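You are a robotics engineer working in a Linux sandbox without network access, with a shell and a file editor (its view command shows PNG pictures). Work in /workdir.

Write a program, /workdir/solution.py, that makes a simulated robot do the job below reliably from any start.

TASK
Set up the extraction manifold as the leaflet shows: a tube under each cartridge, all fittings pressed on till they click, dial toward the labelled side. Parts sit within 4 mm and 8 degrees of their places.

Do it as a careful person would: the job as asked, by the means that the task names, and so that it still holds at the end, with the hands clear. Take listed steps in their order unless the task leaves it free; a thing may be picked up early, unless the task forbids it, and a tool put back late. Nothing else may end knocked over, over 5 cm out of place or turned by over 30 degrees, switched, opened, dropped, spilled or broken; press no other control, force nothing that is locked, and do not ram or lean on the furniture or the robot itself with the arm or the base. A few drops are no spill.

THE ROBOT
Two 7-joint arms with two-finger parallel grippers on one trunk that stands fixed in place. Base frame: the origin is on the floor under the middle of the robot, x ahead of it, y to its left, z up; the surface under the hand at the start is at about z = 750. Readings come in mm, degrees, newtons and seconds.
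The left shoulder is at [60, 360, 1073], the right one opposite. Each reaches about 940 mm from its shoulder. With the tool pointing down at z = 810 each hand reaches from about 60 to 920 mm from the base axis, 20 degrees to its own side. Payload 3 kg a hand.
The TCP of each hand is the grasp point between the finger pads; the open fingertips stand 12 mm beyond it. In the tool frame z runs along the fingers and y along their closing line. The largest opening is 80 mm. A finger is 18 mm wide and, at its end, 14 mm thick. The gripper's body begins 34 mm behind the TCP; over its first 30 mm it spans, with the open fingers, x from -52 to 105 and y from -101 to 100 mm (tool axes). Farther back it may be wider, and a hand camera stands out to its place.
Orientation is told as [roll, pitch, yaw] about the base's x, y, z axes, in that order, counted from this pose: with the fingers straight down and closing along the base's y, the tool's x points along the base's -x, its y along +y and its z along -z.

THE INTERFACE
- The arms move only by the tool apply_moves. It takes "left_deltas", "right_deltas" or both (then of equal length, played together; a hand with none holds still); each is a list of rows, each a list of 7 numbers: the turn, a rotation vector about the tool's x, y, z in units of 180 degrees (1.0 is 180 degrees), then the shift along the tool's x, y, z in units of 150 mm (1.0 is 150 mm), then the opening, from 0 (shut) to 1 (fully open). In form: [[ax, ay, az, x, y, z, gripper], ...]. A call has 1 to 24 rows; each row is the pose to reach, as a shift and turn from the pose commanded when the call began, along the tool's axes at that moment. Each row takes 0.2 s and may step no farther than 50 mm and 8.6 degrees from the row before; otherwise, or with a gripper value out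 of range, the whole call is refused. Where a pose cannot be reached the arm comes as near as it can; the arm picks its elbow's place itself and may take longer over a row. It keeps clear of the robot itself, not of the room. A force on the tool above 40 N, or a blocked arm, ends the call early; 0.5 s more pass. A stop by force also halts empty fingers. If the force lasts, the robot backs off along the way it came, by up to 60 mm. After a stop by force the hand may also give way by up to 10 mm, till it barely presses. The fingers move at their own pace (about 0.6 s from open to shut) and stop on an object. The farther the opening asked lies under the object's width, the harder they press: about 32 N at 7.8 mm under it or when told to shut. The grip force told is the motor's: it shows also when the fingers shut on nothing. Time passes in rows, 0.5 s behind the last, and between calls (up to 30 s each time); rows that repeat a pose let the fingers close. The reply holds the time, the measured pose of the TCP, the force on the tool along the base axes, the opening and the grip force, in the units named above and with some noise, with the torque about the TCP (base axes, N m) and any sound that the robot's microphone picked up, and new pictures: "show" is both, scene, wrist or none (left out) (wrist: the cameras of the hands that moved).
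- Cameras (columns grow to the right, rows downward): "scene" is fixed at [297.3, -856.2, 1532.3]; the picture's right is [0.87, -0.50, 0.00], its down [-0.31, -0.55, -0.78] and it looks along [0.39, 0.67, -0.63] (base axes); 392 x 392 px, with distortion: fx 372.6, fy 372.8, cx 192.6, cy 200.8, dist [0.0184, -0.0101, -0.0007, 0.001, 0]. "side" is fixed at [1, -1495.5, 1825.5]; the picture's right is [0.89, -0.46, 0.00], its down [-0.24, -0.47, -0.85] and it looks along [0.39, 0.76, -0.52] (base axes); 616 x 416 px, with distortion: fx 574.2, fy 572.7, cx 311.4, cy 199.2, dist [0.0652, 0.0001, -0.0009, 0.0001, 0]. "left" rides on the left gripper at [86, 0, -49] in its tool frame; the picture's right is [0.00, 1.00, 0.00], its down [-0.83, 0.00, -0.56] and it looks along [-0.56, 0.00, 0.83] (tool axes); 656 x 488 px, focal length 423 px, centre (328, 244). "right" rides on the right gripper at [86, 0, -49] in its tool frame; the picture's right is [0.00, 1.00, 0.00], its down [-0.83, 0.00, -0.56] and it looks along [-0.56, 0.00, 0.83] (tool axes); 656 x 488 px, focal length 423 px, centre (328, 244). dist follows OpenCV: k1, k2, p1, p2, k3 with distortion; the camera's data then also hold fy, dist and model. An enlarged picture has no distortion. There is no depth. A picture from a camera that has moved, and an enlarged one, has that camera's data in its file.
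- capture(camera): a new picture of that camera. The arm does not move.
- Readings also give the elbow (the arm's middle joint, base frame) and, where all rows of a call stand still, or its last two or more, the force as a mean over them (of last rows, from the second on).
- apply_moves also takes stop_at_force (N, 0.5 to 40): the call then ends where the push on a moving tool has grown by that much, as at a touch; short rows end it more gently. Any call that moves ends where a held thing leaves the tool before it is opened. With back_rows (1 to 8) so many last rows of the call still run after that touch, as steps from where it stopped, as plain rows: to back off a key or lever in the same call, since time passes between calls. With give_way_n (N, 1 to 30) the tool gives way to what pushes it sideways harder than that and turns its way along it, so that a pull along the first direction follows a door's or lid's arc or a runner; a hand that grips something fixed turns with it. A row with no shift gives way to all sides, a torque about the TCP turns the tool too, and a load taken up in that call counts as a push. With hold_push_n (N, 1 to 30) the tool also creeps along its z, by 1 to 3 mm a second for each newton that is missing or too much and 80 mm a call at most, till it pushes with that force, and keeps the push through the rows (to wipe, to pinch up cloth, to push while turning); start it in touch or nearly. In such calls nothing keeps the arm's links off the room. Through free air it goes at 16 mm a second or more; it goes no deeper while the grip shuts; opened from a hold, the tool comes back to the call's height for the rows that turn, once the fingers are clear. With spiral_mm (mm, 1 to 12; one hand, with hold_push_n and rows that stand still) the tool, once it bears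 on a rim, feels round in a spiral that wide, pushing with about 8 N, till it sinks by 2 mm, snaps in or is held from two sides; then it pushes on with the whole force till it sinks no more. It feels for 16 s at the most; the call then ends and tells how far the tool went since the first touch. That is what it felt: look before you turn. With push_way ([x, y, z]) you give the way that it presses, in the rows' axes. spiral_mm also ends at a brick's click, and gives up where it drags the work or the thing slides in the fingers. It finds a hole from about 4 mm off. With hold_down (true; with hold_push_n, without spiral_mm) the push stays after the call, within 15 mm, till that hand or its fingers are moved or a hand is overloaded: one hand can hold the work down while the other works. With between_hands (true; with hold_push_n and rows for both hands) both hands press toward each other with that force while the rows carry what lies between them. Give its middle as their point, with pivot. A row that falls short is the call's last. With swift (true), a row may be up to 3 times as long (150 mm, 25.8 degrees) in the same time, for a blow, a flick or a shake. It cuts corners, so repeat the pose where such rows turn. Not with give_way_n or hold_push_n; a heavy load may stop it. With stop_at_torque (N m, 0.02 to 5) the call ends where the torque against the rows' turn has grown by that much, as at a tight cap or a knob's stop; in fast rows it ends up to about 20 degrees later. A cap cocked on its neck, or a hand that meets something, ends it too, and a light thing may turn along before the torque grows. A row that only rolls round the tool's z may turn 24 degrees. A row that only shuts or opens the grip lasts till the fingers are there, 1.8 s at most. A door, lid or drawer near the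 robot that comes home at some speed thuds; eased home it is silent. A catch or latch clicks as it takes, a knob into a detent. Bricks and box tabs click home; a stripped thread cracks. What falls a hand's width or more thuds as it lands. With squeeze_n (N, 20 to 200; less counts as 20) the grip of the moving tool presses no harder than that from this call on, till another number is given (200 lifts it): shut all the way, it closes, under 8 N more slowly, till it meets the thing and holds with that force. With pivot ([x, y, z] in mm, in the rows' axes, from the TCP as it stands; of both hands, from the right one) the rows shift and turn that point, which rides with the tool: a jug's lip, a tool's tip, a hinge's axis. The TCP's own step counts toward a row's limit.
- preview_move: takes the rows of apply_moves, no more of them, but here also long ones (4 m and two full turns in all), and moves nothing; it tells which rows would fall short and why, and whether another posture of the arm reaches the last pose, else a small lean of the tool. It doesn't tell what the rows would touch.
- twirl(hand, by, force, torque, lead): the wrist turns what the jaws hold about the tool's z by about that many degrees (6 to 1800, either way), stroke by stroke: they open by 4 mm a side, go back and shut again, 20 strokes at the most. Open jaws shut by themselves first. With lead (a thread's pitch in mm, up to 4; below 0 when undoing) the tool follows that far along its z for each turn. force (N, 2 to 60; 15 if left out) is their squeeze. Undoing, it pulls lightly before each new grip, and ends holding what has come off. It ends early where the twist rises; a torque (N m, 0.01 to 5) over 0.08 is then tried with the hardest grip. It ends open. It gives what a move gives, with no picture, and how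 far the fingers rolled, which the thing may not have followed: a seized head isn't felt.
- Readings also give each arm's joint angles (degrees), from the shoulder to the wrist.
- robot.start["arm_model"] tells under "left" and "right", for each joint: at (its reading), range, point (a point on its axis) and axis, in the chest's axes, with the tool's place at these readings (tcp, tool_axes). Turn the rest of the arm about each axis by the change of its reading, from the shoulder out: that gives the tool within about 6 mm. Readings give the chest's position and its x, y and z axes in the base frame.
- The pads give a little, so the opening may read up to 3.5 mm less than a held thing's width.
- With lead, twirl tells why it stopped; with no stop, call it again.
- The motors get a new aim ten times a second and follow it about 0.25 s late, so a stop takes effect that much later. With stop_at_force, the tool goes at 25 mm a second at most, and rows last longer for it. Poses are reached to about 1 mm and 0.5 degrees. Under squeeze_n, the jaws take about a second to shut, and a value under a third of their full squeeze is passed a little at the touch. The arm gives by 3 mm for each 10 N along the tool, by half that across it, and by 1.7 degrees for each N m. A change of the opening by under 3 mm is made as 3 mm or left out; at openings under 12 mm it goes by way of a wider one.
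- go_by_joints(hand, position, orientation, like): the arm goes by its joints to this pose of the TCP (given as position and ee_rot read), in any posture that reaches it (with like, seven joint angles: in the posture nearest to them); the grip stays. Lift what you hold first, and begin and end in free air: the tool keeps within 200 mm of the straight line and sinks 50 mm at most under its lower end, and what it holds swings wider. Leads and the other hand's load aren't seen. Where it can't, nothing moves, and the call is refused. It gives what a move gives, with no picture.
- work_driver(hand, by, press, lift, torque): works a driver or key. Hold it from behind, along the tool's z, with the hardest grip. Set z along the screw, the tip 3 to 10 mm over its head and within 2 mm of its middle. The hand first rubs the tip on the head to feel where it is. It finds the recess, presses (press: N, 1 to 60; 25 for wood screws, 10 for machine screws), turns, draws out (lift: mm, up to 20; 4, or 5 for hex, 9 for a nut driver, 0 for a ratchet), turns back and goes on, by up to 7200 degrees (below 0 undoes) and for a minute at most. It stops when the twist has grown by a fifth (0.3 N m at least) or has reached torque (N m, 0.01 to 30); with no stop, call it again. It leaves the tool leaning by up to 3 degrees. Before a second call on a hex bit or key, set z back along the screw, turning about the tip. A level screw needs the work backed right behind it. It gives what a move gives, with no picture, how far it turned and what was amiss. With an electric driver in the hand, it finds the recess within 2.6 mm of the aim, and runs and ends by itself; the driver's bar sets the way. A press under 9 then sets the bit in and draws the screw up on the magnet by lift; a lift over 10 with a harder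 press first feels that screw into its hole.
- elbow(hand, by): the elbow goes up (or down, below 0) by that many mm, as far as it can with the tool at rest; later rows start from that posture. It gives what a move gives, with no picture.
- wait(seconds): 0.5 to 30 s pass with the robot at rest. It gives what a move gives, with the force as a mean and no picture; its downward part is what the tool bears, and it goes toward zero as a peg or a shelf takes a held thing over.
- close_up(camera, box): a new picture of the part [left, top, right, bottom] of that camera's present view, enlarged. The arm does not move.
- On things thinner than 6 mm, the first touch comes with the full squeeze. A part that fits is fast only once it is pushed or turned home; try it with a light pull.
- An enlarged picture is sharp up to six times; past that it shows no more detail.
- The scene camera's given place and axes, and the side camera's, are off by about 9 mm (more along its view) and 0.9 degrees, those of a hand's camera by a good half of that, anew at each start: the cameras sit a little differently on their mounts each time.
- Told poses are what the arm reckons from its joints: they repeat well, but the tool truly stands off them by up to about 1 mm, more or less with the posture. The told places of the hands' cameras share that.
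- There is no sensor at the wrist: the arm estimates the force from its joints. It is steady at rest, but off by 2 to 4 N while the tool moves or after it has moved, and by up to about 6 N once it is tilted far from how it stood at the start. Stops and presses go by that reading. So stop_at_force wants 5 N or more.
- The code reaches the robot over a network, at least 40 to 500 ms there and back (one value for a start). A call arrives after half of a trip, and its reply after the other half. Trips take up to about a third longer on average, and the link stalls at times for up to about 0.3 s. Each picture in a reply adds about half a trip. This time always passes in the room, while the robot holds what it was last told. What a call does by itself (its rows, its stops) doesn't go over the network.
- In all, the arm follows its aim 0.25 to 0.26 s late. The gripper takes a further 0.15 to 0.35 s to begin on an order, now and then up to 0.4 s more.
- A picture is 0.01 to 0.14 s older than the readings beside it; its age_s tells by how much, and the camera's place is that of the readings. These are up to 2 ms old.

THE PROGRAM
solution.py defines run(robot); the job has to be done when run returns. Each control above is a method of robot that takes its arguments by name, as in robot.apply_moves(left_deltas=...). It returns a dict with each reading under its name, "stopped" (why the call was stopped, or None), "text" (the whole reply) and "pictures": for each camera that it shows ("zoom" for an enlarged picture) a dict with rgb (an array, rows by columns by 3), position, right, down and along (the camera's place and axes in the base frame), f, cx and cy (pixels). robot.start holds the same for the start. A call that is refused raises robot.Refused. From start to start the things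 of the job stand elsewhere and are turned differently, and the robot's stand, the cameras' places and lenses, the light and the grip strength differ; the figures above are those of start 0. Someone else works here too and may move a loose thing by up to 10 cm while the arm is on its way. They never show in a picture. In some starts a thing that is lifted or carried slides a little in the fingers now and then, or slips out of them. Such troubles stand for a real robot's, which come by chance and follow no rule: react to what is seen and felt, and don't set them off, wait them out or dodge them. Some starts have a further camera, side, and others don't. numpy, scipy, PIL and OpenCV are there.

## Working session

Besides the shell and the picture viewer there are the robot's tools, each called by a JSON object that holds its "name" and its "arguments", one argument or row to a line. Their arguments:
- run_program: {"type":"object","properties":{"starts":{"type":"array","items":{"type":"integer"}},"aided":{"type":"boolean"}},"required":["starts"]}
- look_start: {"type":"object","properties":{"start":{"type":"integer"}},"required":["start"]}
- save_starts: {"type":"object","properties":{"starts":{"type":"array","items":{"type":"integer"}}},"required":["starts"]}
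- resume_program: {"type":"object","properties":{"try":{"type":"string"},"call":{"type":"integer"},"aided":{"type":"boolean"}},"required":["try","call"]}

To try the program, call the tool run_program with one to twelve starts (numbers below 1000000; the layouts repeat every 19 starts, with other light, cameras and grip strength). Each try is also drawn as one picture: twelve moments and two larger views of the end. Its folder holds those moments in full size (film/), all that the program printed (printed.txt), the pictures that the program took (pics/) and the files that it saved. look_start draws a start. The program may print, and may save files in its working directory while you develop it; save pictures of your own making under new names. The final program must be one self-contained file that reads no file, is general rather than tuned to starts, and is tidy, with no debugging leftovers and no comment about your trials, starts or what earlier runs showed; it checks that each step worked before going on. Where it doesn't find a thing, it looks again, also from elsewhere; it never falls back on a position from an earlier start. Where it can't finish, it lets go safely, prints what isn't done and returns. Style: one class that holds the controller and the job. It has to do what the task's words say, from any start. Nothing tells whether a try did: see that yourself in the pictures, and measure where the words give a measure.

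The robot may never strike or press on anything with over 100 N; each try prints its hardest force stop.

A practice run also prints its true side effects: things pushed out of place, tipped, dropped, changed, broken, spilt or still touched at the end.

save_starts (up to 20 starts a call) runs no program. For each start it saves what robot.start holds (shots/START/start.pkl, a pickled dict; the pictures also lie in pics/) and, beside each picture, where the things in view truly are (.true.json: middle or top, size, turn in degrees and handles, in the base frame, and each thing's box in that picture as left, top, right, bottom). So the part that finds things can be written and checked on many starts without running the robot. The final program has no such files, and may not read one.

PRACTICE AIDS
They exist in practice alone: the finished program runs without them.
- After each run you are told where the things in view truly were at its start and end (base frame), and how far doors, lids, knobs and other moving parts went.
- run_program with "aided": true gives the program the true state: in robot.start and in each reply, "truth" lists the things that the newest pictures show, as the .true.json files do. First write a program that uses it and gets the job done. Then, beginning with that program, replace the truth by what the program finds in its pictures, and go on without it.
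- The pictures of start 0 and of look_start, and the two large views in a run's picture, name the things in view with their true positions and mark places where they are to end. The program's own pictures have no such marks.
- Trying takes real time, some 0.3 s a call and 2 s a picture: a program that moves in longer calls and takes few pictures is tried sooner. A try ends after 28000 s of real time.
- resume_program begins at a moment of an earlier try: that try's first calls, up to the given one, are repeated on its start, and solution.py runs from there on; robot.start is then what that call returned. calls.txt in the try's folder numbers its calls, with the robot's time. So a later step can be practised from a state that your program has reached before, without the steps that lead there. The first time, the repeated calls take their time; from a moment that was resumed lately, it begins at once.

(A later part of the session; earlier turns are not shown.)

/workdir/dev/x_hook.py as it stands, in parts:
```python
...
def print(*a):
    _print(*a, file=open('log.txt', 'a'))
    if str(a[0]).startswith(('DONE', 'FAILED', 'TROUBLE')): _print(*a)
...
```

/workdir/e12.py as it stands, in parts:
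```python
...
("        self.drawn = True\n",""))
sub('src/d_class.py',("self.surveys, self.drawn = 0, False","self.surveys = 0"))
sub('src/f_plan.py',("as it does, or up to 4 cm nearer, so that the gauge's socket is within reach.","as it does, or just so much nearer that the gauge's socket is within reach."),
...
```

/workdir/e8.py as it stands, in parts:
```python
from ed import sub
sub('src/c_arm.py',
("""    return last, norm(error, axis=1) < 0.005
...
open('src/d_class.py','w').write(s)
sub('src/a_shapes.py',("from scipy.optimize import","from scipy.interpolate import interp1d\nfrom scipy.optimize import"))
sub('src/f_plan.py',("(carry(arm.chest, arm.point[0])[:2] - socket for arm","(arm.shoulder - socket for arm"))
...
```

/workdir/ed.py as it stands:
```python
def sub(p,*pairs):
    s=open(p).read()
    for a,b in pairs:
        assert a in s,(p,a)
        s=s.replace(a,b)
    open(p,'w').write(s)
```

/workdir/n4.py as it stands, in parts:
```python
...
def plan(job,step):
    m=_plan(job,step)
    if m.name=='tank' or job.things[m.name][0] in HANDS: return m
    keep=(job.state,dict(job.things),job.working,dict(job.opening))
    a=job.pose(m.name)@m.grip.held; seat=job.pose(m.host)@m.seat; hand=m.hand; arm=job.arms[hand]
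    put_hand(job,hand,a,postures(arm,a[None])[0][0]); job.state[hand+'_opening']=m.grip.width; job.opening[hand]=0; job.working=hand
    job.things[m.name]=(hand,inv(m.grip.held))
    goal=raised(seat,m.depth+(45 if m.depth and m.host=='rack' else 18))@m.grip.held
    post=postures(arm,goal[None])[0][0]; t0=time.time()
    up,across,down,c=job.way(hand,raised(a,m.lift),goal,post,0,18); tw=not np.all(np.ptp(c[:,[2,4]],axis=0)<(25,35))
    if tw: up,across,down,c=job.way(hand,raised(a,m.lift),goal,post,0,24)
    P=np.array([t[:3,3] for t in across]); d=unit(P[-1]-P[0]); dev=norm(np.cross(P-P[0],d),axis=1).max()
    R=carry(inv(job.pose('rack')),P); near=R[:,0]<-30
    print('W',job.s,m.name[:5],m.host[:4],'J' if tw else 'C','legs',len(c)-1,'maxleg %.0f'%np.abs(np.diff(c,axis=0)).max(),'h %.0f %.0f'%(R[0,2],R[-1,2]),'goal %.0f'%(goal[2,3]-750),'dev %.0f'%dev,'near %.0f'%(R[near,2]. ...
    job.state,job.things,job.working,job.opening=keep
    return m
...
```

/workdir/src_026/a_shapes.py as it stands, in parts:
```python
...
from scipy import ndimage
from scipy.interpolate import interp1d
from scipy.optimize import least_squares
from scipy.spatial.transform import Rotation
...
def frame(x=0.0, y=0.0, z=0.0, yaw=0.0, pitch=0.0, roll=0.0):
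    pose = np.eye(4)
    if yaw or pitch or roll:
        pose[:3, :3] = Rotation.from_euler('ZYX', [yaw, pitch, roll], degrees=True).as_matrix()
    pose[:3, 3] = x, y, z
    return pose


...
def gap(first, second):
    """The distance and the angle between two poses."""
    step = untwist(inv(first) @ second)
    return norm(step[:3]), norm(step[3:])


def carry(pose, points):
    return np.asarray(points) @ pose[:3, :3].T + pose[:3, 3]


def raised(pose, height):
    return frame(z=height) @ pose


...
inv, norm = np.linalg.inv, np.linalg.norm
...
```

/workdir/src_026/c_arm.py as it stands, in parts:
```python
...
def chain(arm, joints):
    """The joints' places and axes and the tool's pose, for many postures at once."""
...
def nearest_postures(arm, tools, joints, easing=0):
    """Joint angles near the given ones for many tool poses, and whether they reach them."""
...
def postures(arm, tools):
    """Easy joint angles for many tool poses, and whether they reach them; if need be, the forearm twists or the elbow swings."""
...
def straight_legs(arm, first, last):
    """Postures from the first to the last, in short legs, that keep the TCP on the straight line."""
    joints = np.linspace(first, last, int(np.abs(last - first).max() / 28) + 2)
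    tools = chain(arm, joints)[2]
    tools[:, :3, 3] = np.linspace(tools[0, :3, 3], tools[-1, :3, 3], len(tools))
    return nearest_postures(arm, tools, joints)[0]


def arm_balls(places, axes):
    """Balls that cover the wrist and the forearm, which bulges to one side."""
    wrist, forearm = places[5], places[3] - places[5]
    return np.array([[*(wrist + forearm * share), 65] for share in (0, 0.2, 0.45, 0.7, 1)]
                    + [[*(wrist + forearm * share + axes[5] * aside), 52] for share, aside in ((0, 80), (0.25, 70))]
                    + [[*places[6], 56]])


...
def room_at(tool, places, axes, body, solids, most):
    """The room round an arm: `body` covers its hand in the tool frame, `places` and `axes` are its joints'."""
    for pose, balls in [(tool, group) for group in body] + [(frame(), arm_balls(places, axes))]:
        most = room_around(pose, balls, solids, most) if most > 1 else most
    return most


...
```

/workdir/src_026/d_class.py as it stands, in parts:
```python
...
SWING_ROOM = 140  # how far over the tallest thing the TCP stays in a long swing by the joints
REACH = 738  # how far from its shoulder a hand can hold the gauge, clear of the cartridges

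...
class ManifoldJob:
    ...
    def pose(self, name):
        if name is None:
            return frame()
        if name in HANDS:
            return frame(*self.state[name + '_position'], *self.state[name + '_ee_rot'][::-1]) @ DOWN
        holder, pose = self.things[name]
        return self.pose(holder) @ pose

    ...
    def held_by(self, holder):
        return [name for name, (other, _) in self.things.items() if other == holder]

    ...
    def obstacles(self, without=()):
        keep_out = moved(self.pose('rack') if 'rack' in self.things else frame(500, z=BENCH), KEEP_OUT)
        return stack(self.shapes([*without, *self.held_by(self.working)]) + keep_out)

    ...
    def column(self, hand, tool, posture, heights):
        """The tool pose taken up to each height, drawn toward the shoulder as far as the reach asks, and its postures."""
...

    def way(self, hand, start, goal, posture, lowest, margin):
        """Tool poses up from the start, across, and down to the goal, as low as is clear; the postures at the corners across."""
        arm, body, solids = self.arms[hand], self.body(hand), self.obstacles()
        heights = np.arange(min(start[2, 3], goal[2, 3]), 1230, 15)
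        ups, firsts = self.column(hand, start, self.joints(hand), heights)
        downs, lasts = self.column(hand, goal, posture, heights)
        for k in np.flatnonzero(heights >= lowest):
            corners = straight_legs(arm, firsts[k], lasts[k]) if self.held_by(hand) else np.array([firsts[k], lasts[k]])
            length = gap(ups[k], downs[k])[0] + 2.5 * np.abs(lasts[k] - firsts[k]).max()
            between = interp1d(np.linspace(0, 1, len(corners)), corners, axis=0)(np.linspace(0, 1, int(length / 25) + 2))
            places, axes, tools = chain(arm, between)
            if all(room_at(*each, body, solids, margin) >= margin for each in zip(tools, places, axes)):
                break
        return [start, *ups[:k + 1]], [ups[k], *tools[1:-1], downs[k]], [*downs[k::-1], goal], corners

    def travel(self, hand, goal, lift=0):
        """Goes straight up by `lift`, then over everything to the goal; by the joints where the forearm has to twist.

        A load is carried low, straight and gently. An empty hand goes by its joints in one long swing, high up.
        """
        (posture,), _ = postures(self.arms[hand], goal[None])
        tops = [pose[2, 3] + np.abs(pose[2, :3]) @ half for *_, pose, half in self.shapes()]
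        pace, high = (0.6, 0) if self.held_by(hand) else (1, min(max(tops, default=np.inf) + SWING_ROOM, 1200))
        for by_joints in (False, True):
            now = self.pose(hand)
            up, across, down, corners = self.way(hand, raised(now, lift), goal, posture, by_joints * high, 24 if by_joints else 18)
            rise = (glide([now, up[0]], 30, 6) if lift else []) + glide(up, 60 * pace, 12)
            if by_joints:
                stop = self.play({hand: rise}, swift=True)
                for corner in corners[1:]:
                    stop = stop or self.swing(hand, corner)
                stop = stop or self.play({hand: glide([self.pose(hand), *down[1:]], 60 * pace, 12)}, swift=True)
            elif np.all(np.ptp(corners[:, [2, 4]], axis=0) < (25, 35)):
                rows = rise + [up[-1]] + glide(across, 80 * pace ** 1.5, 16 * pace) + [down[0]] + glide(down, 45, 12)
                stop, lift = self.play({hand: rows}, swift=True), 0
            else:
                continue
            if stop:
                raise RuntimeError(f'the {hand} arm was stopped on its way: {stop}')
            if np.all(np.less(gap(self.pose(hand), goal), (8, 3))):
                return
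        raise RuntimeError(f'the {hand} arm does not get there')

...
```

View /workdir/v.png

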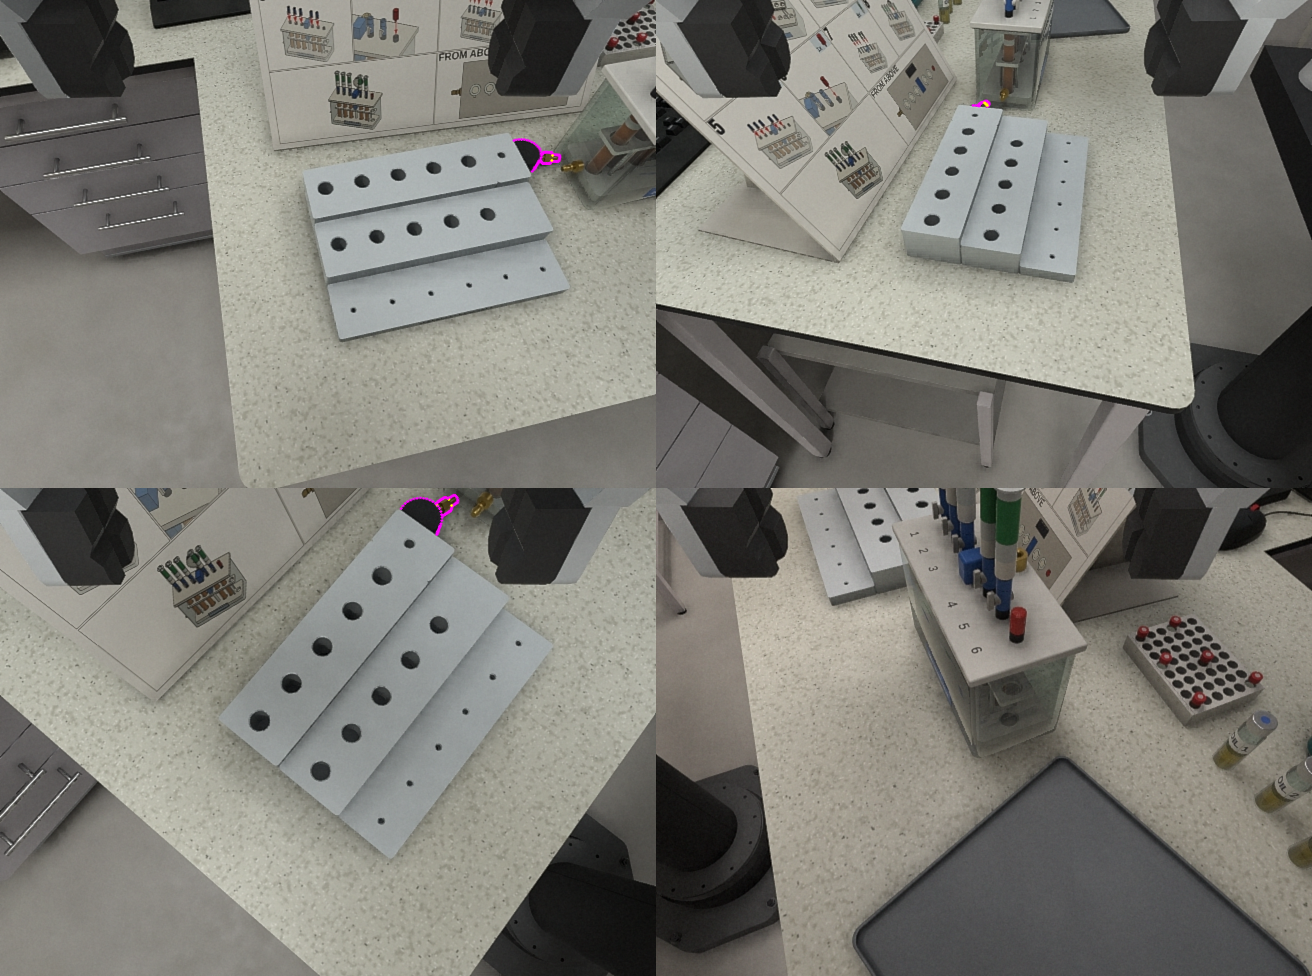

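```bash
cd /workdir && export OMP_NUM_THREADS=1 && cat > e13.py <<'E'
from ed import sub
s=open('src/d_class.py').read()
a=s.index("    def way(self, hand"); b=s.index("    def travel(self")
s=s[:a]+'''    def way(self, hand, start, goal, posture, lowest, margin):
        """Tool poses up from the start, across, and down to the goal, as low as is clear; the postures at the corners across."""
        def clear(corners):
            places, axes, tools = chain(arm, filled_in(arm, corners))
            return all(room_at(*each, body, solids, margin) >= margin for each in zip(tools, places, axes))

        arm, body, solids = self.arms[hand], self.body(hand), self.obstacles()
        heights = np.arange(min(start[2, 3], goal[2, 3]), 1230, 15)
        ups, firsts = self.column(hand, start, self.joints(hand), heights)
        downs, lasts = self.column(hand, goal, posture, heights)
        for k in np.flatnonzero(heights >= lowest):
            corners = straight_legs(arm, firsts[k], lasts[k]) if self.held_by(hand) else np.array([firsts[k], lasts[k]])
            if clear(corners):
                break
        if self.held_by(hand) and not OLD:
            self.keep_from_edge(arm, corners, firsts[:k + 1], lasts[:k + 1], clear)
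        across = chain(arm, filled_in(arm, corners))[2]
        up, down = ([end, *tools[tools[:, 2, 3] < top[2, 3] + 3][:k + 1]] for end, tools, top in ((start, ups, across[0]), (goal, downs, across[-1])))
        return up, [up[-1], *across[1:-1], down[-1]], down[::-1], corners

    def keep_from_edge(self, arm, corners, firsts, lasts, clear):
        """Moves the corners of a load's way down and in, so that the load would not bounce off the bench if it fell."""
        def risk(postures):
            x, _, z = carry(inv(self.pose('rack')), chain(arm, postures)[2][:, :3, 3]).T
            return np.where(x < 10, z / np.maximum(x - EDGE, 20), np.inf)

        shifts = np.array([frame(x, 0, z) for x in range(0, 100, 30) for z in range(-150, 31, 15)])
        for k in [*range(1, len(corners) - 1), 0, len(corners) - 1] * 2:
            if 0 < k < len(corners) - 1:
                tools = shifts @ chain(arm, corners[k:k + 1])[2]
                options, reached = nearest_postures(arm, tools, [corners[k]] * len(tools))
                options = options[reached]
            else:
                options = lasts if k else firsts
            risks = risk(np.vstack([options, corners[k]]))
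            for option in np.argsort(risks)[:(risks < risks[-1] - 0.05).sum() * np.isfinite(risks[-1])]:
                if clear(np.vstack([corners[:k][-1:], options[option], corners[k + 1:k + 2]])):
                    corners[k] = options[option]
                    break

'''+s[b:]
open('src/d_class.py','w').write(s)
sub('src/d_class.py',("REACH = 738","OLD = False\nEDGE = -140  # where the bench ends in front of the rack\nREACH = 738"))
sub('src/c_arm.py',('''    joints = np.linspace(first, last, int(np.abs(last - first).max() / 28) + 2)
''','''    ends = chain(arm, np.array([first, last]))[2]
    joints = np.linspace(first, last, int(max(np.abs(last - first).max() / 28, gap(*ends)[0] / 80)) + 2)
'''),("tools[:, :3, 3] = np.linspace(tools[0, :3, 3], tools[-1, :3, 3], len(tools))","tools[:, :3, 3] = np.linspace(*ends[:, :3, 3], len(tools))"),
('''def arm_balls(''','''def filled_in(arm, corners):
    """Postures at short steps from corner to corner."""
    tools = chain(arm, corners)[2]
    lengths = norm(np.diff(tools[:, :3, 3], axis=0), axis=1) + 2.5 * np.abs(np.diff(corners, axis=0)).max(1)
    return np.vstack([*(np.linspace(first, last, int(length / 25) + 1, endpoint=False)
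                        for first, last, length in zip(corners, corners[1:], lengths)), corners[-1]])


def arm_balls('''))
sub('src/a_shapes.py',("from scipy.interpolate import interp1d\n",""))
E
python e13.py
python - <<'E'
s=open('/workdir/n4.py').read()
a=s.index("    post=postures"); b=s.index("    job.state,job.things")
s=s[:a]+'''    post=postures(arm,goal[None])[0][0]; out=[]
    global OLD
    for OLD in (True,False):
        t0=time.time()
        up,across,down,c=job.way(hand,raised(a,m.lift),goal,post,0,18); tw=not np.all(np.ptp(c[:,[2,4]],axis=0)<(25,35))
        if tw: up,across,down,c=job.way(hand,raised(a,m.lift),goal,post,0,24)
        P=carry(inv(job.pose('rack')),np.array([t[:3,3] for t in [a,*up,*across,*down]])); L=np.r_[0,np.cumsum(norm(np.diff(P,axis=0),axis=1)+1e-6)]
        Q=np.array([np.interp(np.arange(0,L[-1],5),L,P[:,i]) for i in range(3)]).T
        th=np.linspace(-1.55,1.55,41)[:,None]; pr=(np.exp(-np.maximum(Q[:,0]+140,5)/(0.65*np.maximum(Q[:,2]-10,1)*np.cos(th))).mean(0)/2)
        out+=['%.4f %.4f %.0f %.0f %.1f'%(pr.mean(),pr.sum()*5/300,L[-1],np.abs(np.diff(c,axis=0)).max(),time.time()-t0)]
    print('W',job.s,m.name[:5],m.host[:4]+('' if m.depth else '-b'),'J' if tw else 'C',*out,len(c),flush=True)
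'''+s[b:]
open('/workdir/n4.py','w').write(s)
E
cat > n5.py <<'E'
import numpy as np,collections
R=[l.split() for f in ('o1.txt','o2.txt') for l in open(f) if l.startswith('W')]
G=collections.defaultdict(list)
for r in R: G[r[2]+' '+r[3]].append(list(map(float,r[5:]))); G['all'].append(list(map(float,r[5:])))
n=len({r[1] for r in R})
for k,v in sorted(G.items()):
    v=np.array(v); print('%-14s n/run %.1f  per grasp %.3f -> %.3f  per length %.3f -> %.3f  length %.0f -> %.0f  leg %.0f -> %.0f  time max %.1f -> %.1f'%(k,len(v)/n,v[:,0].sum()/n,v[:,5].sum()/n,v[:,1].sum()/n,v[:,6].sum()/n,v[:,2].mean(),v[:,7].mean(),v[:,3].max(),v[:,8].max(),v[:,4].max(),v[:,9].max()))
E
(python n4.py 0 1 2 3 4 5 6 7 8 9 > o1.txt 2>&1 &  python n4.py 10 11 12 13 14 15 16 17 18 > o2.txt 2>&1; wait); grep -c FAIL o1.txt o2.txt; tail -n3 o1.txt | cut -c1-200; python n5.py
```

```text
o1.txt:0
o2.txt:0
W 9 cartr stop C 0.0674 0.1563 692 12 0.2 0.0674 0.1563 692 12 0.2 6
W 9 gauge lid C 0.0368 0.0620 502 8 0.1 0.0368 0.0620 502 8 0.1 4
9 rack 562,-116 t 40 34 tu5 R 75/-0>105/-0 @39,-58 5.7 PUSH st -31,-31 | ca3 R 45/-0>75/-0 @-45,53 3.9 PUSH st -41,11 | ga1 R -3/8r-15>-5/8r-15 3.0
all            n/run 32.6  per grasp 1.313 -> 1.124  per length 1.962 -> 1.702  length 398 -> 396  leg 45 -> 53  time max 0.2 -> 1.3
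carri tank     n/run 1.0  per grasp 0.064 -> 0.062  per length 0.098 -> 0.092  length 459 -> 446  leg 13 -> 20  time max 0.1 -> 0.1
cartr rack     n/run 2.0  per grasp 0.087 -> 0.065  per length 0.107 -> 0.076  length 311 -> 309  leg 42 -> 53  time max 0.2 -> 0.8
cartr rack-b   n/run 0.9  per grasp 0.025 -> 0.012  per length 0.031 -> 0.014  length 338 -> 345  leg 28 -> 30  time max 0.1 -> 0.5
cartr stop     n/run 4.9  per grasp 0.295 -> 0.295  per length 0.564 -> 0.564  length 550 -> 550  leg 27 -> 27  time max 0.2 -> 0.3
gauge lid      n/run 1.0  per grasp 0.036 -> 0.036  per length 0.060 -> 0.060  length 491 -> 491  leg 28 -> 28  time max 0.2 -> 0.2
gauge rack     n/run 0.5  per grasp 0.001 -> 0.001  per length 0.000 -> 0.000  length 59 -> 59  leg 28 -> 28  time max 0.1 -> 0.2
lid tank       n/run 1.0  per grasp 0.019 -> 0.019  per length 0.028 -> 0.028  length 440 -> 440  leg 13 -> 13  time max 0.1 -> 0.1
plug lid       n/run 1.0  per grasp 0.052 -> 0.044  per length 0.091 -> 0.069  length 521 -> 468  leg 31 -> 31  time max 0.1 -> 0.2
plug rack      n/run 1.0  per grasp 0.030 -> 0.019  per length 0.030 -> 0.018  length 243 -> 250  leg 39 -> 40  time max 0.2 -> 0.9
plug rack-b    n/run 0.5  per grasp 0.011 -> 0.007  per length 0.012 -> 0.009  length 353 -> 371  leg 28 -> 31  time max 0.1 -> 1.2
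stopc lid      n/run 5.0  per grasp 0.272 -> 0.235  per length 0.389 -> 0.307  length 419 -> 384  leg 30 -> 30  time max 0.1 -> 0.2
stopc rack     n/run 5.0  per grasp 0.138 -> 0.092  per length 0.120 -> 0.087  length 236 -> 254  leg 45 -> 51  time max 0.2 -> 1.3
stopc rack-b   n/run 2.9  per grasp 0.091 -> 0.045  per length 0.109 -> 0.054  length 289 -> 306  leg 29 -> 35  time max 0.1 -> 0.9
tube carr      n/run 5.0  per grasp 0.172 -> 0.172  per length 0.294 -> 0.294  length 505 -> 505  leg 29 -> 29  time max 0.1 -> 0.1
tube rack      n/run 0.4  per grasp 0.007 -> 0.007  per length 0.006 -> 0.006  length 257 -> 257  leg 21 -> 21  time max 0.1 -> 0.1
tube rack-b    n/run 0.4  per grasp 0.012 -> 0.012  per length 0.022 -> 0.022  length 514 -> 514  leg 27 -> 27  time max 0.1 -> 0.1
```

```bash
cd /workdir && wc -l src/*.py && diff -r src src_026; cat mk.sh; ls runs | tail -15
```

```text
  221 src/a_shapes.py
  300 src/b_vision.py
  186 src/c_arm.py
  288 src/d_class.py
  145 src/e_find.py
  212 src/f_plan.py
  325 src/g_work.py
 1677 total
diff -r src/a_shapes.py src_026/a_shapes.py
17a18
> from scipy.interpolate import interp1d
diff -r src/c_arm.py src_026/c_arm.py
66,67c66
<     ends = chain(arm, np.array([first, last]))[2]
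<     joints = np.linspace(first, last, int(max(np.abs(last - first).max() / 28, gap(*ends)[0] / 80)) + 2)
---
>     joints = np.linspace(first, last, int(np.abs(last - first).max() / 28) + 2)
69c68
<     tools[:, :3, 3] = np.linspace(*ends[:, :3, 3], len(tools))
---
>     tools[:, :3, 3] = np.linspace(tools[0, :3, 3], tools[-1, :3, 3], len(tools))
71,78d69
< 
< 
< def filled_in(arm, corners):
<     """Postures at short steps from corner to corner."""
<     tools = chain(arm, corners)[2]
<     lengths = norm(np.diff(tools[:, :3, 3], axis=0), axis=1) + 2.5 * np.abs(np.diff(corners, axis=0)).max(1)
<     return np.vstack([*(np.linspace(first, last, int(length / 25) + 1, endpoint=False)
<                         for first, last, length in zip(corners, corners[1:], lengths)), corners[-1]])
diff -r src/d_class.py src_026/d_class.py
13,14d12
< OLD = False
< EDGE = -140  # where the bench ends in front of the rack
190,193d187
<         def clear(corners):
<             places, axes, tools = chain(arm, filled_in(arm, corners))
<             return all(room_at(*each, body, solids, margin) >= margin for each in zip(tools, places, axes))
< 
200c194,197
<             if clear(corners):
---
>             length = gap(ups[k], downs[k])[0] + 2.5 * np.abs(lasts[k] - firsts[k]).max()
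>             between = interp1d(np.linspace(0, 1, len(corners)), corners, axis=0)(np.linspace(0, 1, int(length / 25) + 2))
>             places, axes, tools = chain(arm, between)
>             if all(room_at(*each, body, solids, margin) >= margin for each in zip(tools, places, axes)):
202,226c199
<         if self.held_by(hand) and not OLD:
<             self.keep_from_edge(arm, corners, firsts[:k + 1], lasts[:k + 1], clear)
<         across = chain(arm, filled_in(arm, corners))[2]
<         up, down = ([end, *tools[tools[:, 2, 3] < top[2, 3] + 3][:k + 1]] for end, tools, top in ((start, ups, across[0]), (goal, downs, across[-1])))
<         return up, [up[-1], *across[1:-1], down[-1]], down[::-1], corners
< 
<     def keep_from_edge(self, arm, corners, firsts, lasts, clear):
<         """Moves the corners of a load's way down and in, so that the load would not bounce off the bench if it fell."""
<         def risk(postures):
<             x, _, z = carry(inv(self.pose('rack')), chain(arm, postures)[2][:, :3, 3]).T
<             return np.where(x < 10, z / np.maximum(x - EDGE, 20), np.inf)
< 
<         shifts = np.array([frame(x, 0, z) for x in range(0, 100, 30) for z in range(-150, 31, 15)])
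<         for k in [*range(1, len(corners) - 1), 0, len(corners) - 1] * 2:
<             if 0 < k < len(corners) - 1:
<                 tools = shifts @ chain(arm, corners[k:k + 1])[2]
<                 options, reached = nearest_postures(arm, tools, [corners[k]] * len(tools))
<                 options = options[reached]
<             else:
<                 options = lasts if k else firsts
<             risks = risk(np.vstack([options, corners[k]]))
<             for option in np.argsort(risks)[:(risks < risks[-1] - 0.05).sum() * np.isfinite(risks[-1])]:
<                 if clear(np.vstack([corners[:k][-1:], options[option], corners[k + 1:k + 2]])):
<                     corners[k] = options[option]
<                     break
---
>         return [start, *ups[:k + 1]], [ups[k], *tools[1:-1], downs[k]], [*downs[k::-1], goal], corners
#!/bin/bash
# mk.sh [state.pkl] : development build
cd /workdir; cat src/*.py dev/${HOOK:-x_hook.py} > solution.py
python - "$1" <<'P'
import sys,base64,zlib
f=sys.argv[1]
open('/workdir/solution.py','a').write('RESUME = %r\n'%(base64.b64encode(zlib.compress(open(f,'rb').read())).decode() if f else ''))
P
python -m py_compile solution.py
026_start159
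026_start160
026_start166
027_start148
027_start149
027_start151
027_start153
027_start154
027_start155
027_start157
027_start158
027_start161
027_start162
027_start163
027_start164
```

```bash
cd /workdir && cat src/a_shapes.py src/c_arm.py
```

```text
"""Sets up a solid-phase extraction manifold with two arms and their hand cameras.

Every thing is a few boxes and rods. These shapes are fitted to the edges in the
pictures, and they are the obstacles by which grips and ways are chosen. A part
that lies on the bench is first stood up in the rack and then taken from above.

Lengths are in mm, angles in degrees, poses are 4 x 4 matrices. A thing's own frame
has its origin at its foot or tip, z up, x to its back and y toward place 1.
"""
import collections
import functools
import itertools
from types import SimpleNamespace

import cv2
import numpy as np
from scipy import ndimage
from scipy.optimize import least_squares
from scipy.spatial.transform import Rotation

BENCH = 750.0
HANDS = ('left', 'right')
PLACES = (81, 53, 25, -25, -53, -81)


# ---------------------------------------------------------------- poses

def frame(x=0.0, y=0.0, z=0.0, yaw=0.0, pitch=0.0, roll=0.0):
    pose = np.eye(4)
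    if yaw or pitch or roll:
        pose[:3, :3] = Rotation.from_euler('ZYX', [yaw, pitch, roll], degrees=True).as_matrix()
    pose[:3, 3] = x, y, z
    return pose


def twist(step):
    """The pose made of a shift and a rotation vector."""
    pose = frame(*step[:3])
    pose[:3, :3] = Rotation.from_rotvec(step[3:6], degrees=True).as_matrix()
    return pose


def untwist(pose):
    return np.r_[pose[:3, 3], Rotation.from_matrix(pose[:3, :3]).as_rotvec(degrees=True)]


def gap(first, second):
    """The distance and the angle between two poses."""
    step = untwist(inv(first) @ second)
    return norm(step[:3]), norm(step[3:])


def carry(pose, points):
    return np.asarray(points) @ pose[:3, :3].T + pose[:3, 3]


def raised(pose, height):
    return frame(z=height) @ pose


def upright(pose):
    return pose[2, 2] > 0.8


def heading(vector):
    return np.degrees(np.arctan2(vector[1], vector[0]))


def unit(vectors):
    return vectors / (norm(vectors, axis=-1, keepdims=True) + 1e-9)


inv, norm = np.linalg.inv, np.linalg.norm
DOWN = frame(pitch=180)
SIZE = np.array([656.0, 488.0])
CAMERA = frame(86, 0, -49, pitch=-34.27) @ frame(yaw=90)


# ---------------------------------------------------------------- shapes

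# Blueness, greenness and darkness against the bench.
COLOURS = {'bench': (0, 0, 0), 'white': (0, 0, 0), 'grey': (0, 0, 0), 'glass': (0, 0, 0),
           'dark': (0, 0, -0.2), 'blue': (0.27, -0.05, -0.09), 'green': (0.06, 0.17, -0.12),
           'red': (-0.31, -0.165, -0.08), 'amber': (-0.22, -0.025, -0.11), 'brass': (-0.18, 0.035, -0.1)}
NAMES, TINTS = list(COLOURS), np.array(list(COLOURS.values()))


def box(colour, x, y, z, base=frame()):
    low, high = np.array([x, y, z], float).T
    return NAMES.index(colour), False, base @ frame(*(low + high) / 2), (high - low) / 2


def rod(colour, radius, z, base=frame()):
    return NAMES.index(colour), True, base @ frame(z=np.mean(z)), np.array([radius, radius, np.ptp(z) / 2])


def hole(colour, radius, x, y, z):
    return rod(colour, radius, (z - 1, z + 0.05), frame(x, y))


def moved(pose, shape):
    return [(colour, is_rod, pose @ place, half) for colour, is_rod, place, half in shape]


SHELVES = (13, 33.5, 44)  # the heights of the rack's steps
RACK_SEATS = {'stopcock': [frame(0, 42 * k, 5) for k in range(6)],
              'cartridge': [frame(68, 42 * k, 4) for k in range(1, 6)],
              'tube': [frame(134.3, 42 * k, 4) for k in range(1, 6)],
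              'gauge': [frame(134.3, 2, 34)]}
RACK_SEATS['plug'] = RACK_SEATS['stopcock']

# The first solid of a shape is the mark by which it is spotted.
SHAPES = {
    'stopcock': [rod('blue', 5.8, (8, 36.8)), rod('white', 1.9, (0.3, 8)), rod('white', 4.2, (-9, 7), frame(z=17, pitch=90)),
                 box('white', (-14, -9.2), (-1.7, 1.7), (9.2, 24.8))],
    'plug': [rod('red', 6, (8, 25.6)), rod('red', 1.9, (0.3, 8))],
    'cartridge': [rod('green', 7.7, (39, 69)), rod('white', 7.7, (11, 39)), rod('white', 7.7, (69, 75)),
                  rod('white', 10.5, (75, 76.5)), rod('white', 1.9, (0.3, 11)), hole('dark', 6.5, 0, 0, 76.5)],
    'tube': [rod('amber', 7.75, (5, 81)), rod('white', 7.9, (81, 89.2)), rod('amber', 7.75, (89.2, 99.3)), rod('amber', 5, (0, 5))],
    'gauge': [rod('brass', 4, (0, 25)), rod('brass', 7, (10, 17.5)), rod('brass', 4.5, (17.5, 25)),
              rod('dark', 20.9, (-8.8, 8.8), frame(z=45, pitch=90)), rod('white', 18.9, (-9, -8), frame(z=45, pitch=90))],
    'carrier': [box('blue', (-10.5, 10.5), (-6.7, 6.7), (64, 101.2)), box('white', (-17, 17), (-94.7, 94.7), (58.5, 63.2)),
                box('white', (-39.5, 39.5), (-96.7, 96.7), (10, 11.2)), box('glass', (-39.5, 39.5), (-97, 97), (0, 10))],
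    'lid': [box('blue', (-15.2, 15.2), (-8.2, 8.2), (19, 41)), box('white', (-50, 50), (-107.4, 107.4), (9.8, 17.3)),
            box('white', (-41, 41), (-98, 98), (0, 9.8)), rod('brass', 8.8, (18, 30.5), frame(37)),
            *(rod('dark', 5.9, (18.2, 27.4), frame(y=y)) for y in PLACES)],
    'tank': [box('blue', (-47.6, -47.5), (-40, 40), (11.6, 30.4)),
             rod('brass', 6.7, (104.9, 111), frame(z=30, roll=-90)), rod('brass', 3.7, (111, 126.6), frame(z=30, roll=-90)),
             *(box('glass', x, (-105, 105), (0, 122)) for x in ((-47.5, -42.5), (42.5, 47.5))),
             *(box('glass', (-47.5, 47.5), y, (0, 122)) for y in ((-105, -100), (100, 105)))],
    'rack': [box('grey', (-27, 33), (-19.5, 231), (0, 13)), box('grey', (33, 98), (-19.5, 231), (0, 33.5)),
             box('grey', (98, 170), (-19.5, 231), (0, 44)),
             *(hole('dark', 2.4, *seat[:2, 3], 13) for seat in RACK_SEATS['stopcock']),
             *(hole('dark', 9, *seat[:2, 3], 33.5) for seat in RACK_SEATS['cartridge']),
             *(hole('dark', 9, *seat[:2, 3], 44) for seat in RACK_SEATS['tube'])],
}
SHAPES['filled rack'] = [rod(colour, 7.75, z, seat) for seat in RACK_SEATS['tube'] for colour, z in
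                         (('amber', (40, 81)), ('white', (81, 89)), ('amber', (89, 99.5)))] + SHAPES['rack']

# Behind the rack stand the leaflet and other people's things: the arms keep out of there.
KEEP_OUT = [box('glass', (0, 600), (-1500, 1500), (0, 700), frame(224, pitch=16))]


def hand_shape(opening):
    """The gripper and its camera in the tool frame; the pads come first."""
    fingers = [box(colour, (-x, x), sorted(side * (opening / 2 + np.array(y))), z)
               for colour, x, y, z in (('dark', 9, (0, 14), (-6.5, 12)), ('grey', 10, (3, 20), (-20, -6.5)),
                                       ('grey', 10.5, (9, 25), (-34, -20))) for side in (-1, 1)]
    return fingers + [box('white', (-20, 20), (-95, 95), (-42, -34)), box('white', (-28, 28), (-101, 101), (-110, -42)),
                      box('white', (-52, -28), (-18, 18), (-83, -49)),
                      box('dark', (0, 66), (-8, 8), (-5.5, 5.5), frame(26, 0, -91, pitch=-22)),
                      box('dark', (-12, 12), (-12, 12), (-25, -1), CAMERA)]


def stack(shape):
    colour, is_rod, pose, half = map(np.array, zip(*shape))
    return SimpleNamespace(colour=colour, is_rod=is_rod, turn=pose[:, :3, :3], middle=pose[:, :3, 3], half=half)


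def skin(shape, step):
    """Points all over the surface of a shape."""
    points = []
    for _, is_rod, pose, half in shape:
        grid = np.array(list(itertools.product(*(np.linspace(-h, h, int(np.ceil(2 * h / step)) + 1) for h in half))))
        grid = grid[(np.abs(grid) > half - 1e-6).any(1)]
        if is_rod:
            grid[:, :2] *= np.minimum(1, half[0] / (norm(grid[:, :2], axis=1, keepdims=True) + 1e-9))
        points.append(carry(pose, grid))
    return np.vstack(points)


def cover(shape, step, radius=0):
    """Balls (x, y, z, radius) on the surface of a shape."""
    points = skin(shape, step)
    return np.c_[points, np.full(len(points), radius)]


@functools.lru_cache(maxsize=None)
def hand_balls(opening):
    """Groups of balls that cover the hand. Those of the pads are hollow: they may come a little nearer to things."""
    shape = hand_shape(opening)
    wrist = np.array([[0, 0, -125, 52], [0, 0, -165, 52], [0, 0, -210, 55], [0, 0, -250, 45], [0, -58, -132, 32.0]])
    return [cover(shape[:2], 5, -2), cover(shape[2:6], 7.5), cover(shape[-2:], 6), cover(shape[6:-2], 9), wrist]


def room_around(pose, balls, solids, most):
    """The least distance from the balls to the solids and (but for hollow balls) to the bench, told up to `most`."""
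    points, radii = carry(pose, balls[:, :3]), balls[:, 3]
    room = min(most, (points[:, 2] - radii).min() - BENCH) if radii[0] >= 0 else most
    extent = np.einsum('mij,mj->mi', np.abs(solids.turn), solids.half) + most + radii.max()
    for k in np.flatnonzero(((solids.middle + extent > points.min(0)) & (solids.middle - extent < points.max(0))).all(1)):
        local = (points - solids.middle[k]) @ solids.turn[k]
        beyond = np.abs(local) - solids.half[k]
        if solids.is_rod[k]:
            beyond = np.c_[np.hypot(local[:, 0], local[:, 1]) - solids.half[k, 0], beyond[:, 2]]
        outside = np.maximum(beyond, 0)
        distance = np.sqrt(np.einsum('ni,ni->n', outside, outside))
        room = min(room, (np.where(distance > 0, distance, -1) - radii).min())
        if room < 0:
            break
    return room


def cast(solids, eye, points):
    """For the rays from the eye through the points: the first solid met and how far off it is."""
    rays, away = unit(points - eye), eye - solids.middle
    close = (away ** 2 - solids.half ** 2).sum(1) < (rays @ away.T) ** 2
    ray, solid = np.nonzero(close & (solids.colour != NAMES.index('glass')))
    origin, half = np.einsum('mji,mj->im', solids.turn, away)[:, solid], solids.half[solid].T
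    way = np.einsum('pji,pj->ip', solids.turn[solid], rays[ray]) + 1e-12
    ends = (-half - origin) / way, (half - origin) / way
    near, far = np.minimum(*ends), np.maximum(*ends)
    a, b = (way[:2] ** 2).sum(0), (origin[:2] * way[:2]).sum(0)
    square = b * b - a * ((origin[:2] ** 2).sum(0) - half[0] ** 2)
    root = np.sign(square) * np.sqrt(np.abs(square))
    enter = np.maximum(near[2], np.where(solids.is_rod[solid], (-b - root) / a, near[:2].max(0)))
    leave = np.minimum(far[2], np.where(solids.is_rod[solid], (-b + root) / a, far[:2].min(0)))
    depth = np.full(close.shape, np.inf)
    depth[ray, solid] = np.where((enter < leave) & (enter > 0), enter, np.inf)
    return np.where(depth.min(1) < np.inf, depth.argmin(1), -1), depth.min(1)

# ---------------------------------------------------------------- arms

def chain(arm, joints):
    """The joints' places and axes and the tool's pose, for many postures at once."""
    pose, places, axes = np.tile(arm.chest, (len(joints), 1, 1)), [], []
    for point, axis, angle in zip(arm.point, arm.axis, np.radians(joints - arm.at).T):
        places.append(pose[:, :3, :3] @ point + pose[:, :3, 3])
        axes.append(pose[:, :3, :3] @ axis)
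        turn = np.tile(np.eye(4), (len(joints), 1, 1))
        turn[:, :3, :3] = Rotation.from_rotvec(np.outer(angle, axis)).as_matrix()
        turn[:, :3, 3] = point - turn[:, :3, :3] @ point
        pose = pose @ turn
    return np.stack(places, 1), np.stack(axes, 1), pose @ arm.tool


EASY_POSTURE = np.array([0, 10, 0, 110, 0, 65, -45.0])
STRAIN = np.array([0.1, 0.1, 1.5, 0.1, 0.4, 0.4, 0.1]) / 90 ** 2
OUT_OF_REACH = 100  # more strain than any posture has


def strain(arm, joints):
    """How awkward postures are: far from the easy one, or near a joint's end."""
    squeezed = np.maximum(0, 1 - np.minimum(joints - arm.low, arm.high - joints) / 12)
    return (joints - EASY_POSTURE) ** 2 @ STRAIN + (squeezed ** 2).sum(-1)


def nearest_postures(arm, tools, joints, easing=0):
    """Joint angles near the given ones for many tool poses, and whether they reach them."""
    for count in range(easing + 8):
        joints = np.clip(joints, arm.low, arm.high)
        places, axes, now = chain(arm, joints)
        turn = Rotation.from_matrix(tools[:, :3, :3] @ now[:, :3, :3].transpose(0, 2, 1)).as_rotvec()
        error = np.c_[(tools[:, :3, 3] - now[:, :3, 3]) / 300, turn]
        levers = np.concatenate([np.cross(axes, now[:, None, :3, 3] - places) / 300, axes], 2)
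        ease = np.zeros_like(joints)
        if count < easing:
            ease = np.radians(np.stack([strain(arm, joints - k) - strain(arm, joints + k) for k in np.eye(7)], 1) * 500)
            ease = np.clip(ease, -0.1, 0.1)
        miss = (error - np.einsum('nji,nj->ni', levers, ease))[..., None]
        step = ease + (levers @ np.linalg.solve(levers.transpose(0, 2, 1) @ levers + 0.002 * np.eye(6), miss))[..., 0]
        last, joints = joints, joints + np.degrees(step / np.maximum(1, np.abs(step).max(1, keepdims=True) / 0.35))
    clear = norm(places[:, 4:, :2] - arm.other_shoulder, axis=2).min(1) > 260
    return last, clear & (norm(error, axis=1) < 0.005)


def postures(arm, tools):
    """Easy joint angles for many tool poses, and whether they reach them; if need be, the forearm twists or the elbow swings."""
    side = np.sign(arm.axis[0][2])
    bearing = heading((tools[:, :2, 3] - arm.shoulder).T)
    roll = side * (bearing - heading(tools[:, :3, 1].T) + 90)
    joints, strains = np.tile(EASY_POSTURE, (len(tools), 1)), np.full(len(tools), np.inf)
    for twisted, swung in ((0, 0), (110, 0), (-110, 0), (0, 50), (0, -50)):
        seeds = np.tile(EASY_POSTURE + [0, 0.7 * abs(swung), swung, 0, twisted, 0, 0], (len(tools), 1))
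        seeds[:, 0], seeds[:, 6] = side * bearing - 1.1 * swung, (roll - twisted + 225) % 360 - 225
        again = np.flatnonzero(strains > 0.8)
        if len(again):
            found, reached = nearest_postures(arm, tools[again], seeds[again], 24)
            cost = np.where(reached, strain(arm, found), OUT_OF_REACH)
            better = cost < strains[again]
            joints[again[better]], strains[again[better]] = found[better], cost[better]
    return joints, strains < OUT_OF_REACH


def straight_legs(arm, first, last):
    """Postures from the first to the last, in short legs, that keep the TCP on the straight line."""
    ends = chain(arm, np.array([first, last]))[2]
    joints = np.linspace(first, last, int(max(np.abs(last - first).max() / 28, gap(*ends)[0] / 80)) + 2)
    tools = chain(arm, joints)[2]
    tools[:, :3, 3] = np.linspace(*ends[:, :3, 3], len(tools))
    return nearest_postures(arm, tools, joints)[0]


def filled_in(arm, corners):
    """Postures at short steps from corner to corner."""
    tools = chain(arm, corners)[2]
    lengths = norm(np.diff(tools[:, :3, 3], axis=0), axis=1) + 2.5 * np.abs(np.diff(corners, axis=0)).max(1)
    return np.vstack([*(np.linspace(first, last, int(length / 25) + 1, endpoint=False)
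                        for first, last, length in zip(corners, corners[1:], lengths)), corners[-1]])


def arm_balls(places, axes):
    """Balls that cover the wrist and the forearm, which bulges to one side."""
    wrist, forearm = places[5], places[3] - places[5]
    return np.array([[*(wrist + forearm * share), 65] for share in (0, 0.2, 0.45, 0.7, 1)]
                    + [[*(wrist + forearm * share + axes[5] * aside), 52] for share, aside in ((0, 80), (0.25, 70))]
                    + [[*places[6], 56]])


def glide(poses, shift, turn):
    """Rows along a chain of poses, each of that shift and turn at the most, slower toward both ends."""
    legs = [untwist(inv(first) @ second) for first, second in zip(poses, poses[1:])]
    passed = np.cumsum([0] + [max(norm(leg[:3]) / shift, norm(leg[3:]) / turn, 1e-3) for leg in legs])
    shares = np.linspace(0, 1, int(1.5 * passed[-1]) + 2)[1:-1]
    marks = np.interp(shares ** 2 * (3 - 2 * shares) * passed[-1], passed, range(len(poses)))
    return [poses[int(mark)] @ twist(legs[int(mark)] * (mark % 1)) for mark in marks] + [poses[-1]]


def looking(eye, target, yaw=None):
    """The tool pose at which its camera looks from the eye at the target."""
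    sight = np.subtract(target, eye)
    yaw = heading(sight) if yaw is None else yaw
    ahead = sight @ frame(yaw=yaw)[:3, 0]
    return frame(*eye, yaw, np.degrees(np.arctan2(-sight[2], ahead)) - 55.73) @ DOWN @ frame(*-CAMERA[:3, 3])


def room_at(tool, places, axes, body, solids, most):
    """The room round an arm: `body` covers its hand in the tool frame, `places` and `axes` are its joints'."""
    for pose, balls in [(tool, group) for group in body] + [(frame(), arm_balls(places, axes))]:
        most = room_around(pose, balls, solids, most) if most > 1 else most
    return most


# ---------------------------------------------------------------- grips

# The width in the jaws, the fingertips' height on a standing thing, the TCP's place along a lying one, its length.
GRIP = {'stopcock': (12, 27, 35, 37), 'plug': (12, 12, 26.5, 26), 'cartridge': (15.5, 44.5, 59, 76.5),
        'tube': (16, 81, 88, 100), 'gauge': (42, 33, 45, 66), 'carrier': (14, 78, 0, 0), 'lid': (16, 30, 0, 0),
        'tank': (5, 105, 0, 0)}
ROUND = ('plug', 'cartridge', 'tube')
STICKS = ('tube', 'cartridge')
PLAY = 10  # how much wider than the thing the jaws open


def pad_depth(tilt):
    """How far the pads of a tilted hand reach under its TCP."""
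    return 12 * np.cos(np.radians(tilt)) + 9 * abs(np.sin(np.radians(tilt)))


def grip(take, width, cost, skew=0, held=None):
    """A way to take a thing: the tool in its frame before and after the jaws have shut, and what speaks against it."""
    slant = np.radians(abs(skew))
    return SimpleNamespace(take=take, held=take if held is None else held, width=width, cost=cost + slant * 2,
                           opening=round(width / np.cos(slant) + 18 * np.tan(slant)) + PLAY)


def standing_grips(kind):
    width, tips, middle, _ = GRIP[kind]
    tilts = (0, -12) if kind == 'stopcock' else (0, -8, 8, -16, 16, -25)
    if kind == 'tank':  # by its front wall
        return [grip(frame(-45, z=tips + pad_depth(0), yaw=spin) @ DOWN, width, 0) for spin in (-90, 90)]
    if kind == 'gauge':  # by the rim of its case, or by dial and back
        return ([grip(frame(back, z=middle, roll=roll) @ frame(yaw=spin, pitch=tilt) @ DOWN, width, abs(tilt) / 25 + abs(roll) / 30 + back / 20)
                 for spin in (0, 180) for tilt in tilts[:5] for roll in (0, -15, 15, -30, 30) for back in (0, 6)]
                + [grip(frame(z=middle + 5, yaw=spin, pitch=tilt) @ DOWN, 18, abs(tilt) / 25)
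                   for spin in (-90, 90) for tilt in (*tilts, 25)])
    holds = [(tilt, 0) for tilt in tilts] + [(-25, 3)] * (kind == 'tube')
    return [grip(frame(z=tips + higher + pad_depth(tilt), yaw=spin, pitch=tilt) @ DOWN, width, abs(tilt) / 25 + higher / 12)
            for spin in range(0, 360, 15 if kind in RACK_SEATS else 180) for tilt, higher in holds]


def lying_grips(kind, pose, to_stand):
    """To stand a thing up, the hand leans halfway toward its top; to shift it, any grip will do."""
    width, _, along, length = GRIP[kind]

    def tool(place, yaw, tilt):
        x, y, z = carry(pose, (0, 0, place))
        return inv(pose) @ frame(x, y, max(z - 5.2, BENCH + 0.8) + pad_depth(tilt), heading(pose[:3, 2]) + yaw, tilt) @ DOWN

    if to_stand:
        return [grip(tool(along, 0, tilt), width, abs(tilt - 51) / 50) for tilt in (51, 52.5, 46, 40)]
    middle = along if kind in ('stopcock', 'gauge') else SHAPES[kind][0][2][2, 3]
    sides = [grip(tool(middle + shift, yaw + skew, tilt), width, abs(tilt) / 80 + abs(shift) / 20, skew, tool(middle + shift, yaw, tilt))
             for shift in ((-4, -20, -34) if length > 70 else (0, 3)) for yaw in (0, 180)
             for tilt in (0, -20, 20, 40) for skew in (0, -20, 20, -40, 40)]
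    if kind == 'stopcock':  # the pads must clear its handle
        handle = stack(moved(pose, SHAPES[kind][3:]))
        sides = [way for way in sides if room_around(pose @ way.take, hand_balls(19)[0], handle, 3) > 2.9]
    ends = [grip(tool(length / 2, yaw, tilt) @ frame(aside), length, 1.5 + abs(tilt) / 80 + abs(aside) / 10)
            for yaw in (-90, 90) for tilt in (0, -20, 20) for aside in (0, -5, 5) if length < 60 and tilt * aside == 0]
    return sides + ends


def strokes(kind, pose):
    """Straight pushes with a stick on a lying thing: where they begin, their way, and where they may take its middle."""
    length, body = GRIP[kind][3], carry(pose, skin(SHAPES[kind], 3))
    middle = carry(pose, (0, 0, length / 2))
    level = BENCH + max((height for height in SHELVES if BENCH + height < body[:, 2].min() + 5), default=0)
    for yaw, aside in itertools.product(range(0, 360, 15), np.array([0, -0.1, 0.1, -0.25, 0.25, -0.4, 0.4]) * length):
        line = frame(*middle[:2], level + 2.5, yaw) @ frame(y=aside)
        ahead, beside, _ = carry(inv(line), body).T
        if np.abs(beside).min() < 2:
            behind = ahead[np.abs(beside) < 11].min() - 12
            way = line[:3, 0] * (ahead[np.abs(beside) < 2].min() - behind + 30)
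            yield frame(*carry(line, (behind, 0, 0))), way, middle + line[:3, 0] * 38 / (1 + (5 * aside / length) ** 2)
```

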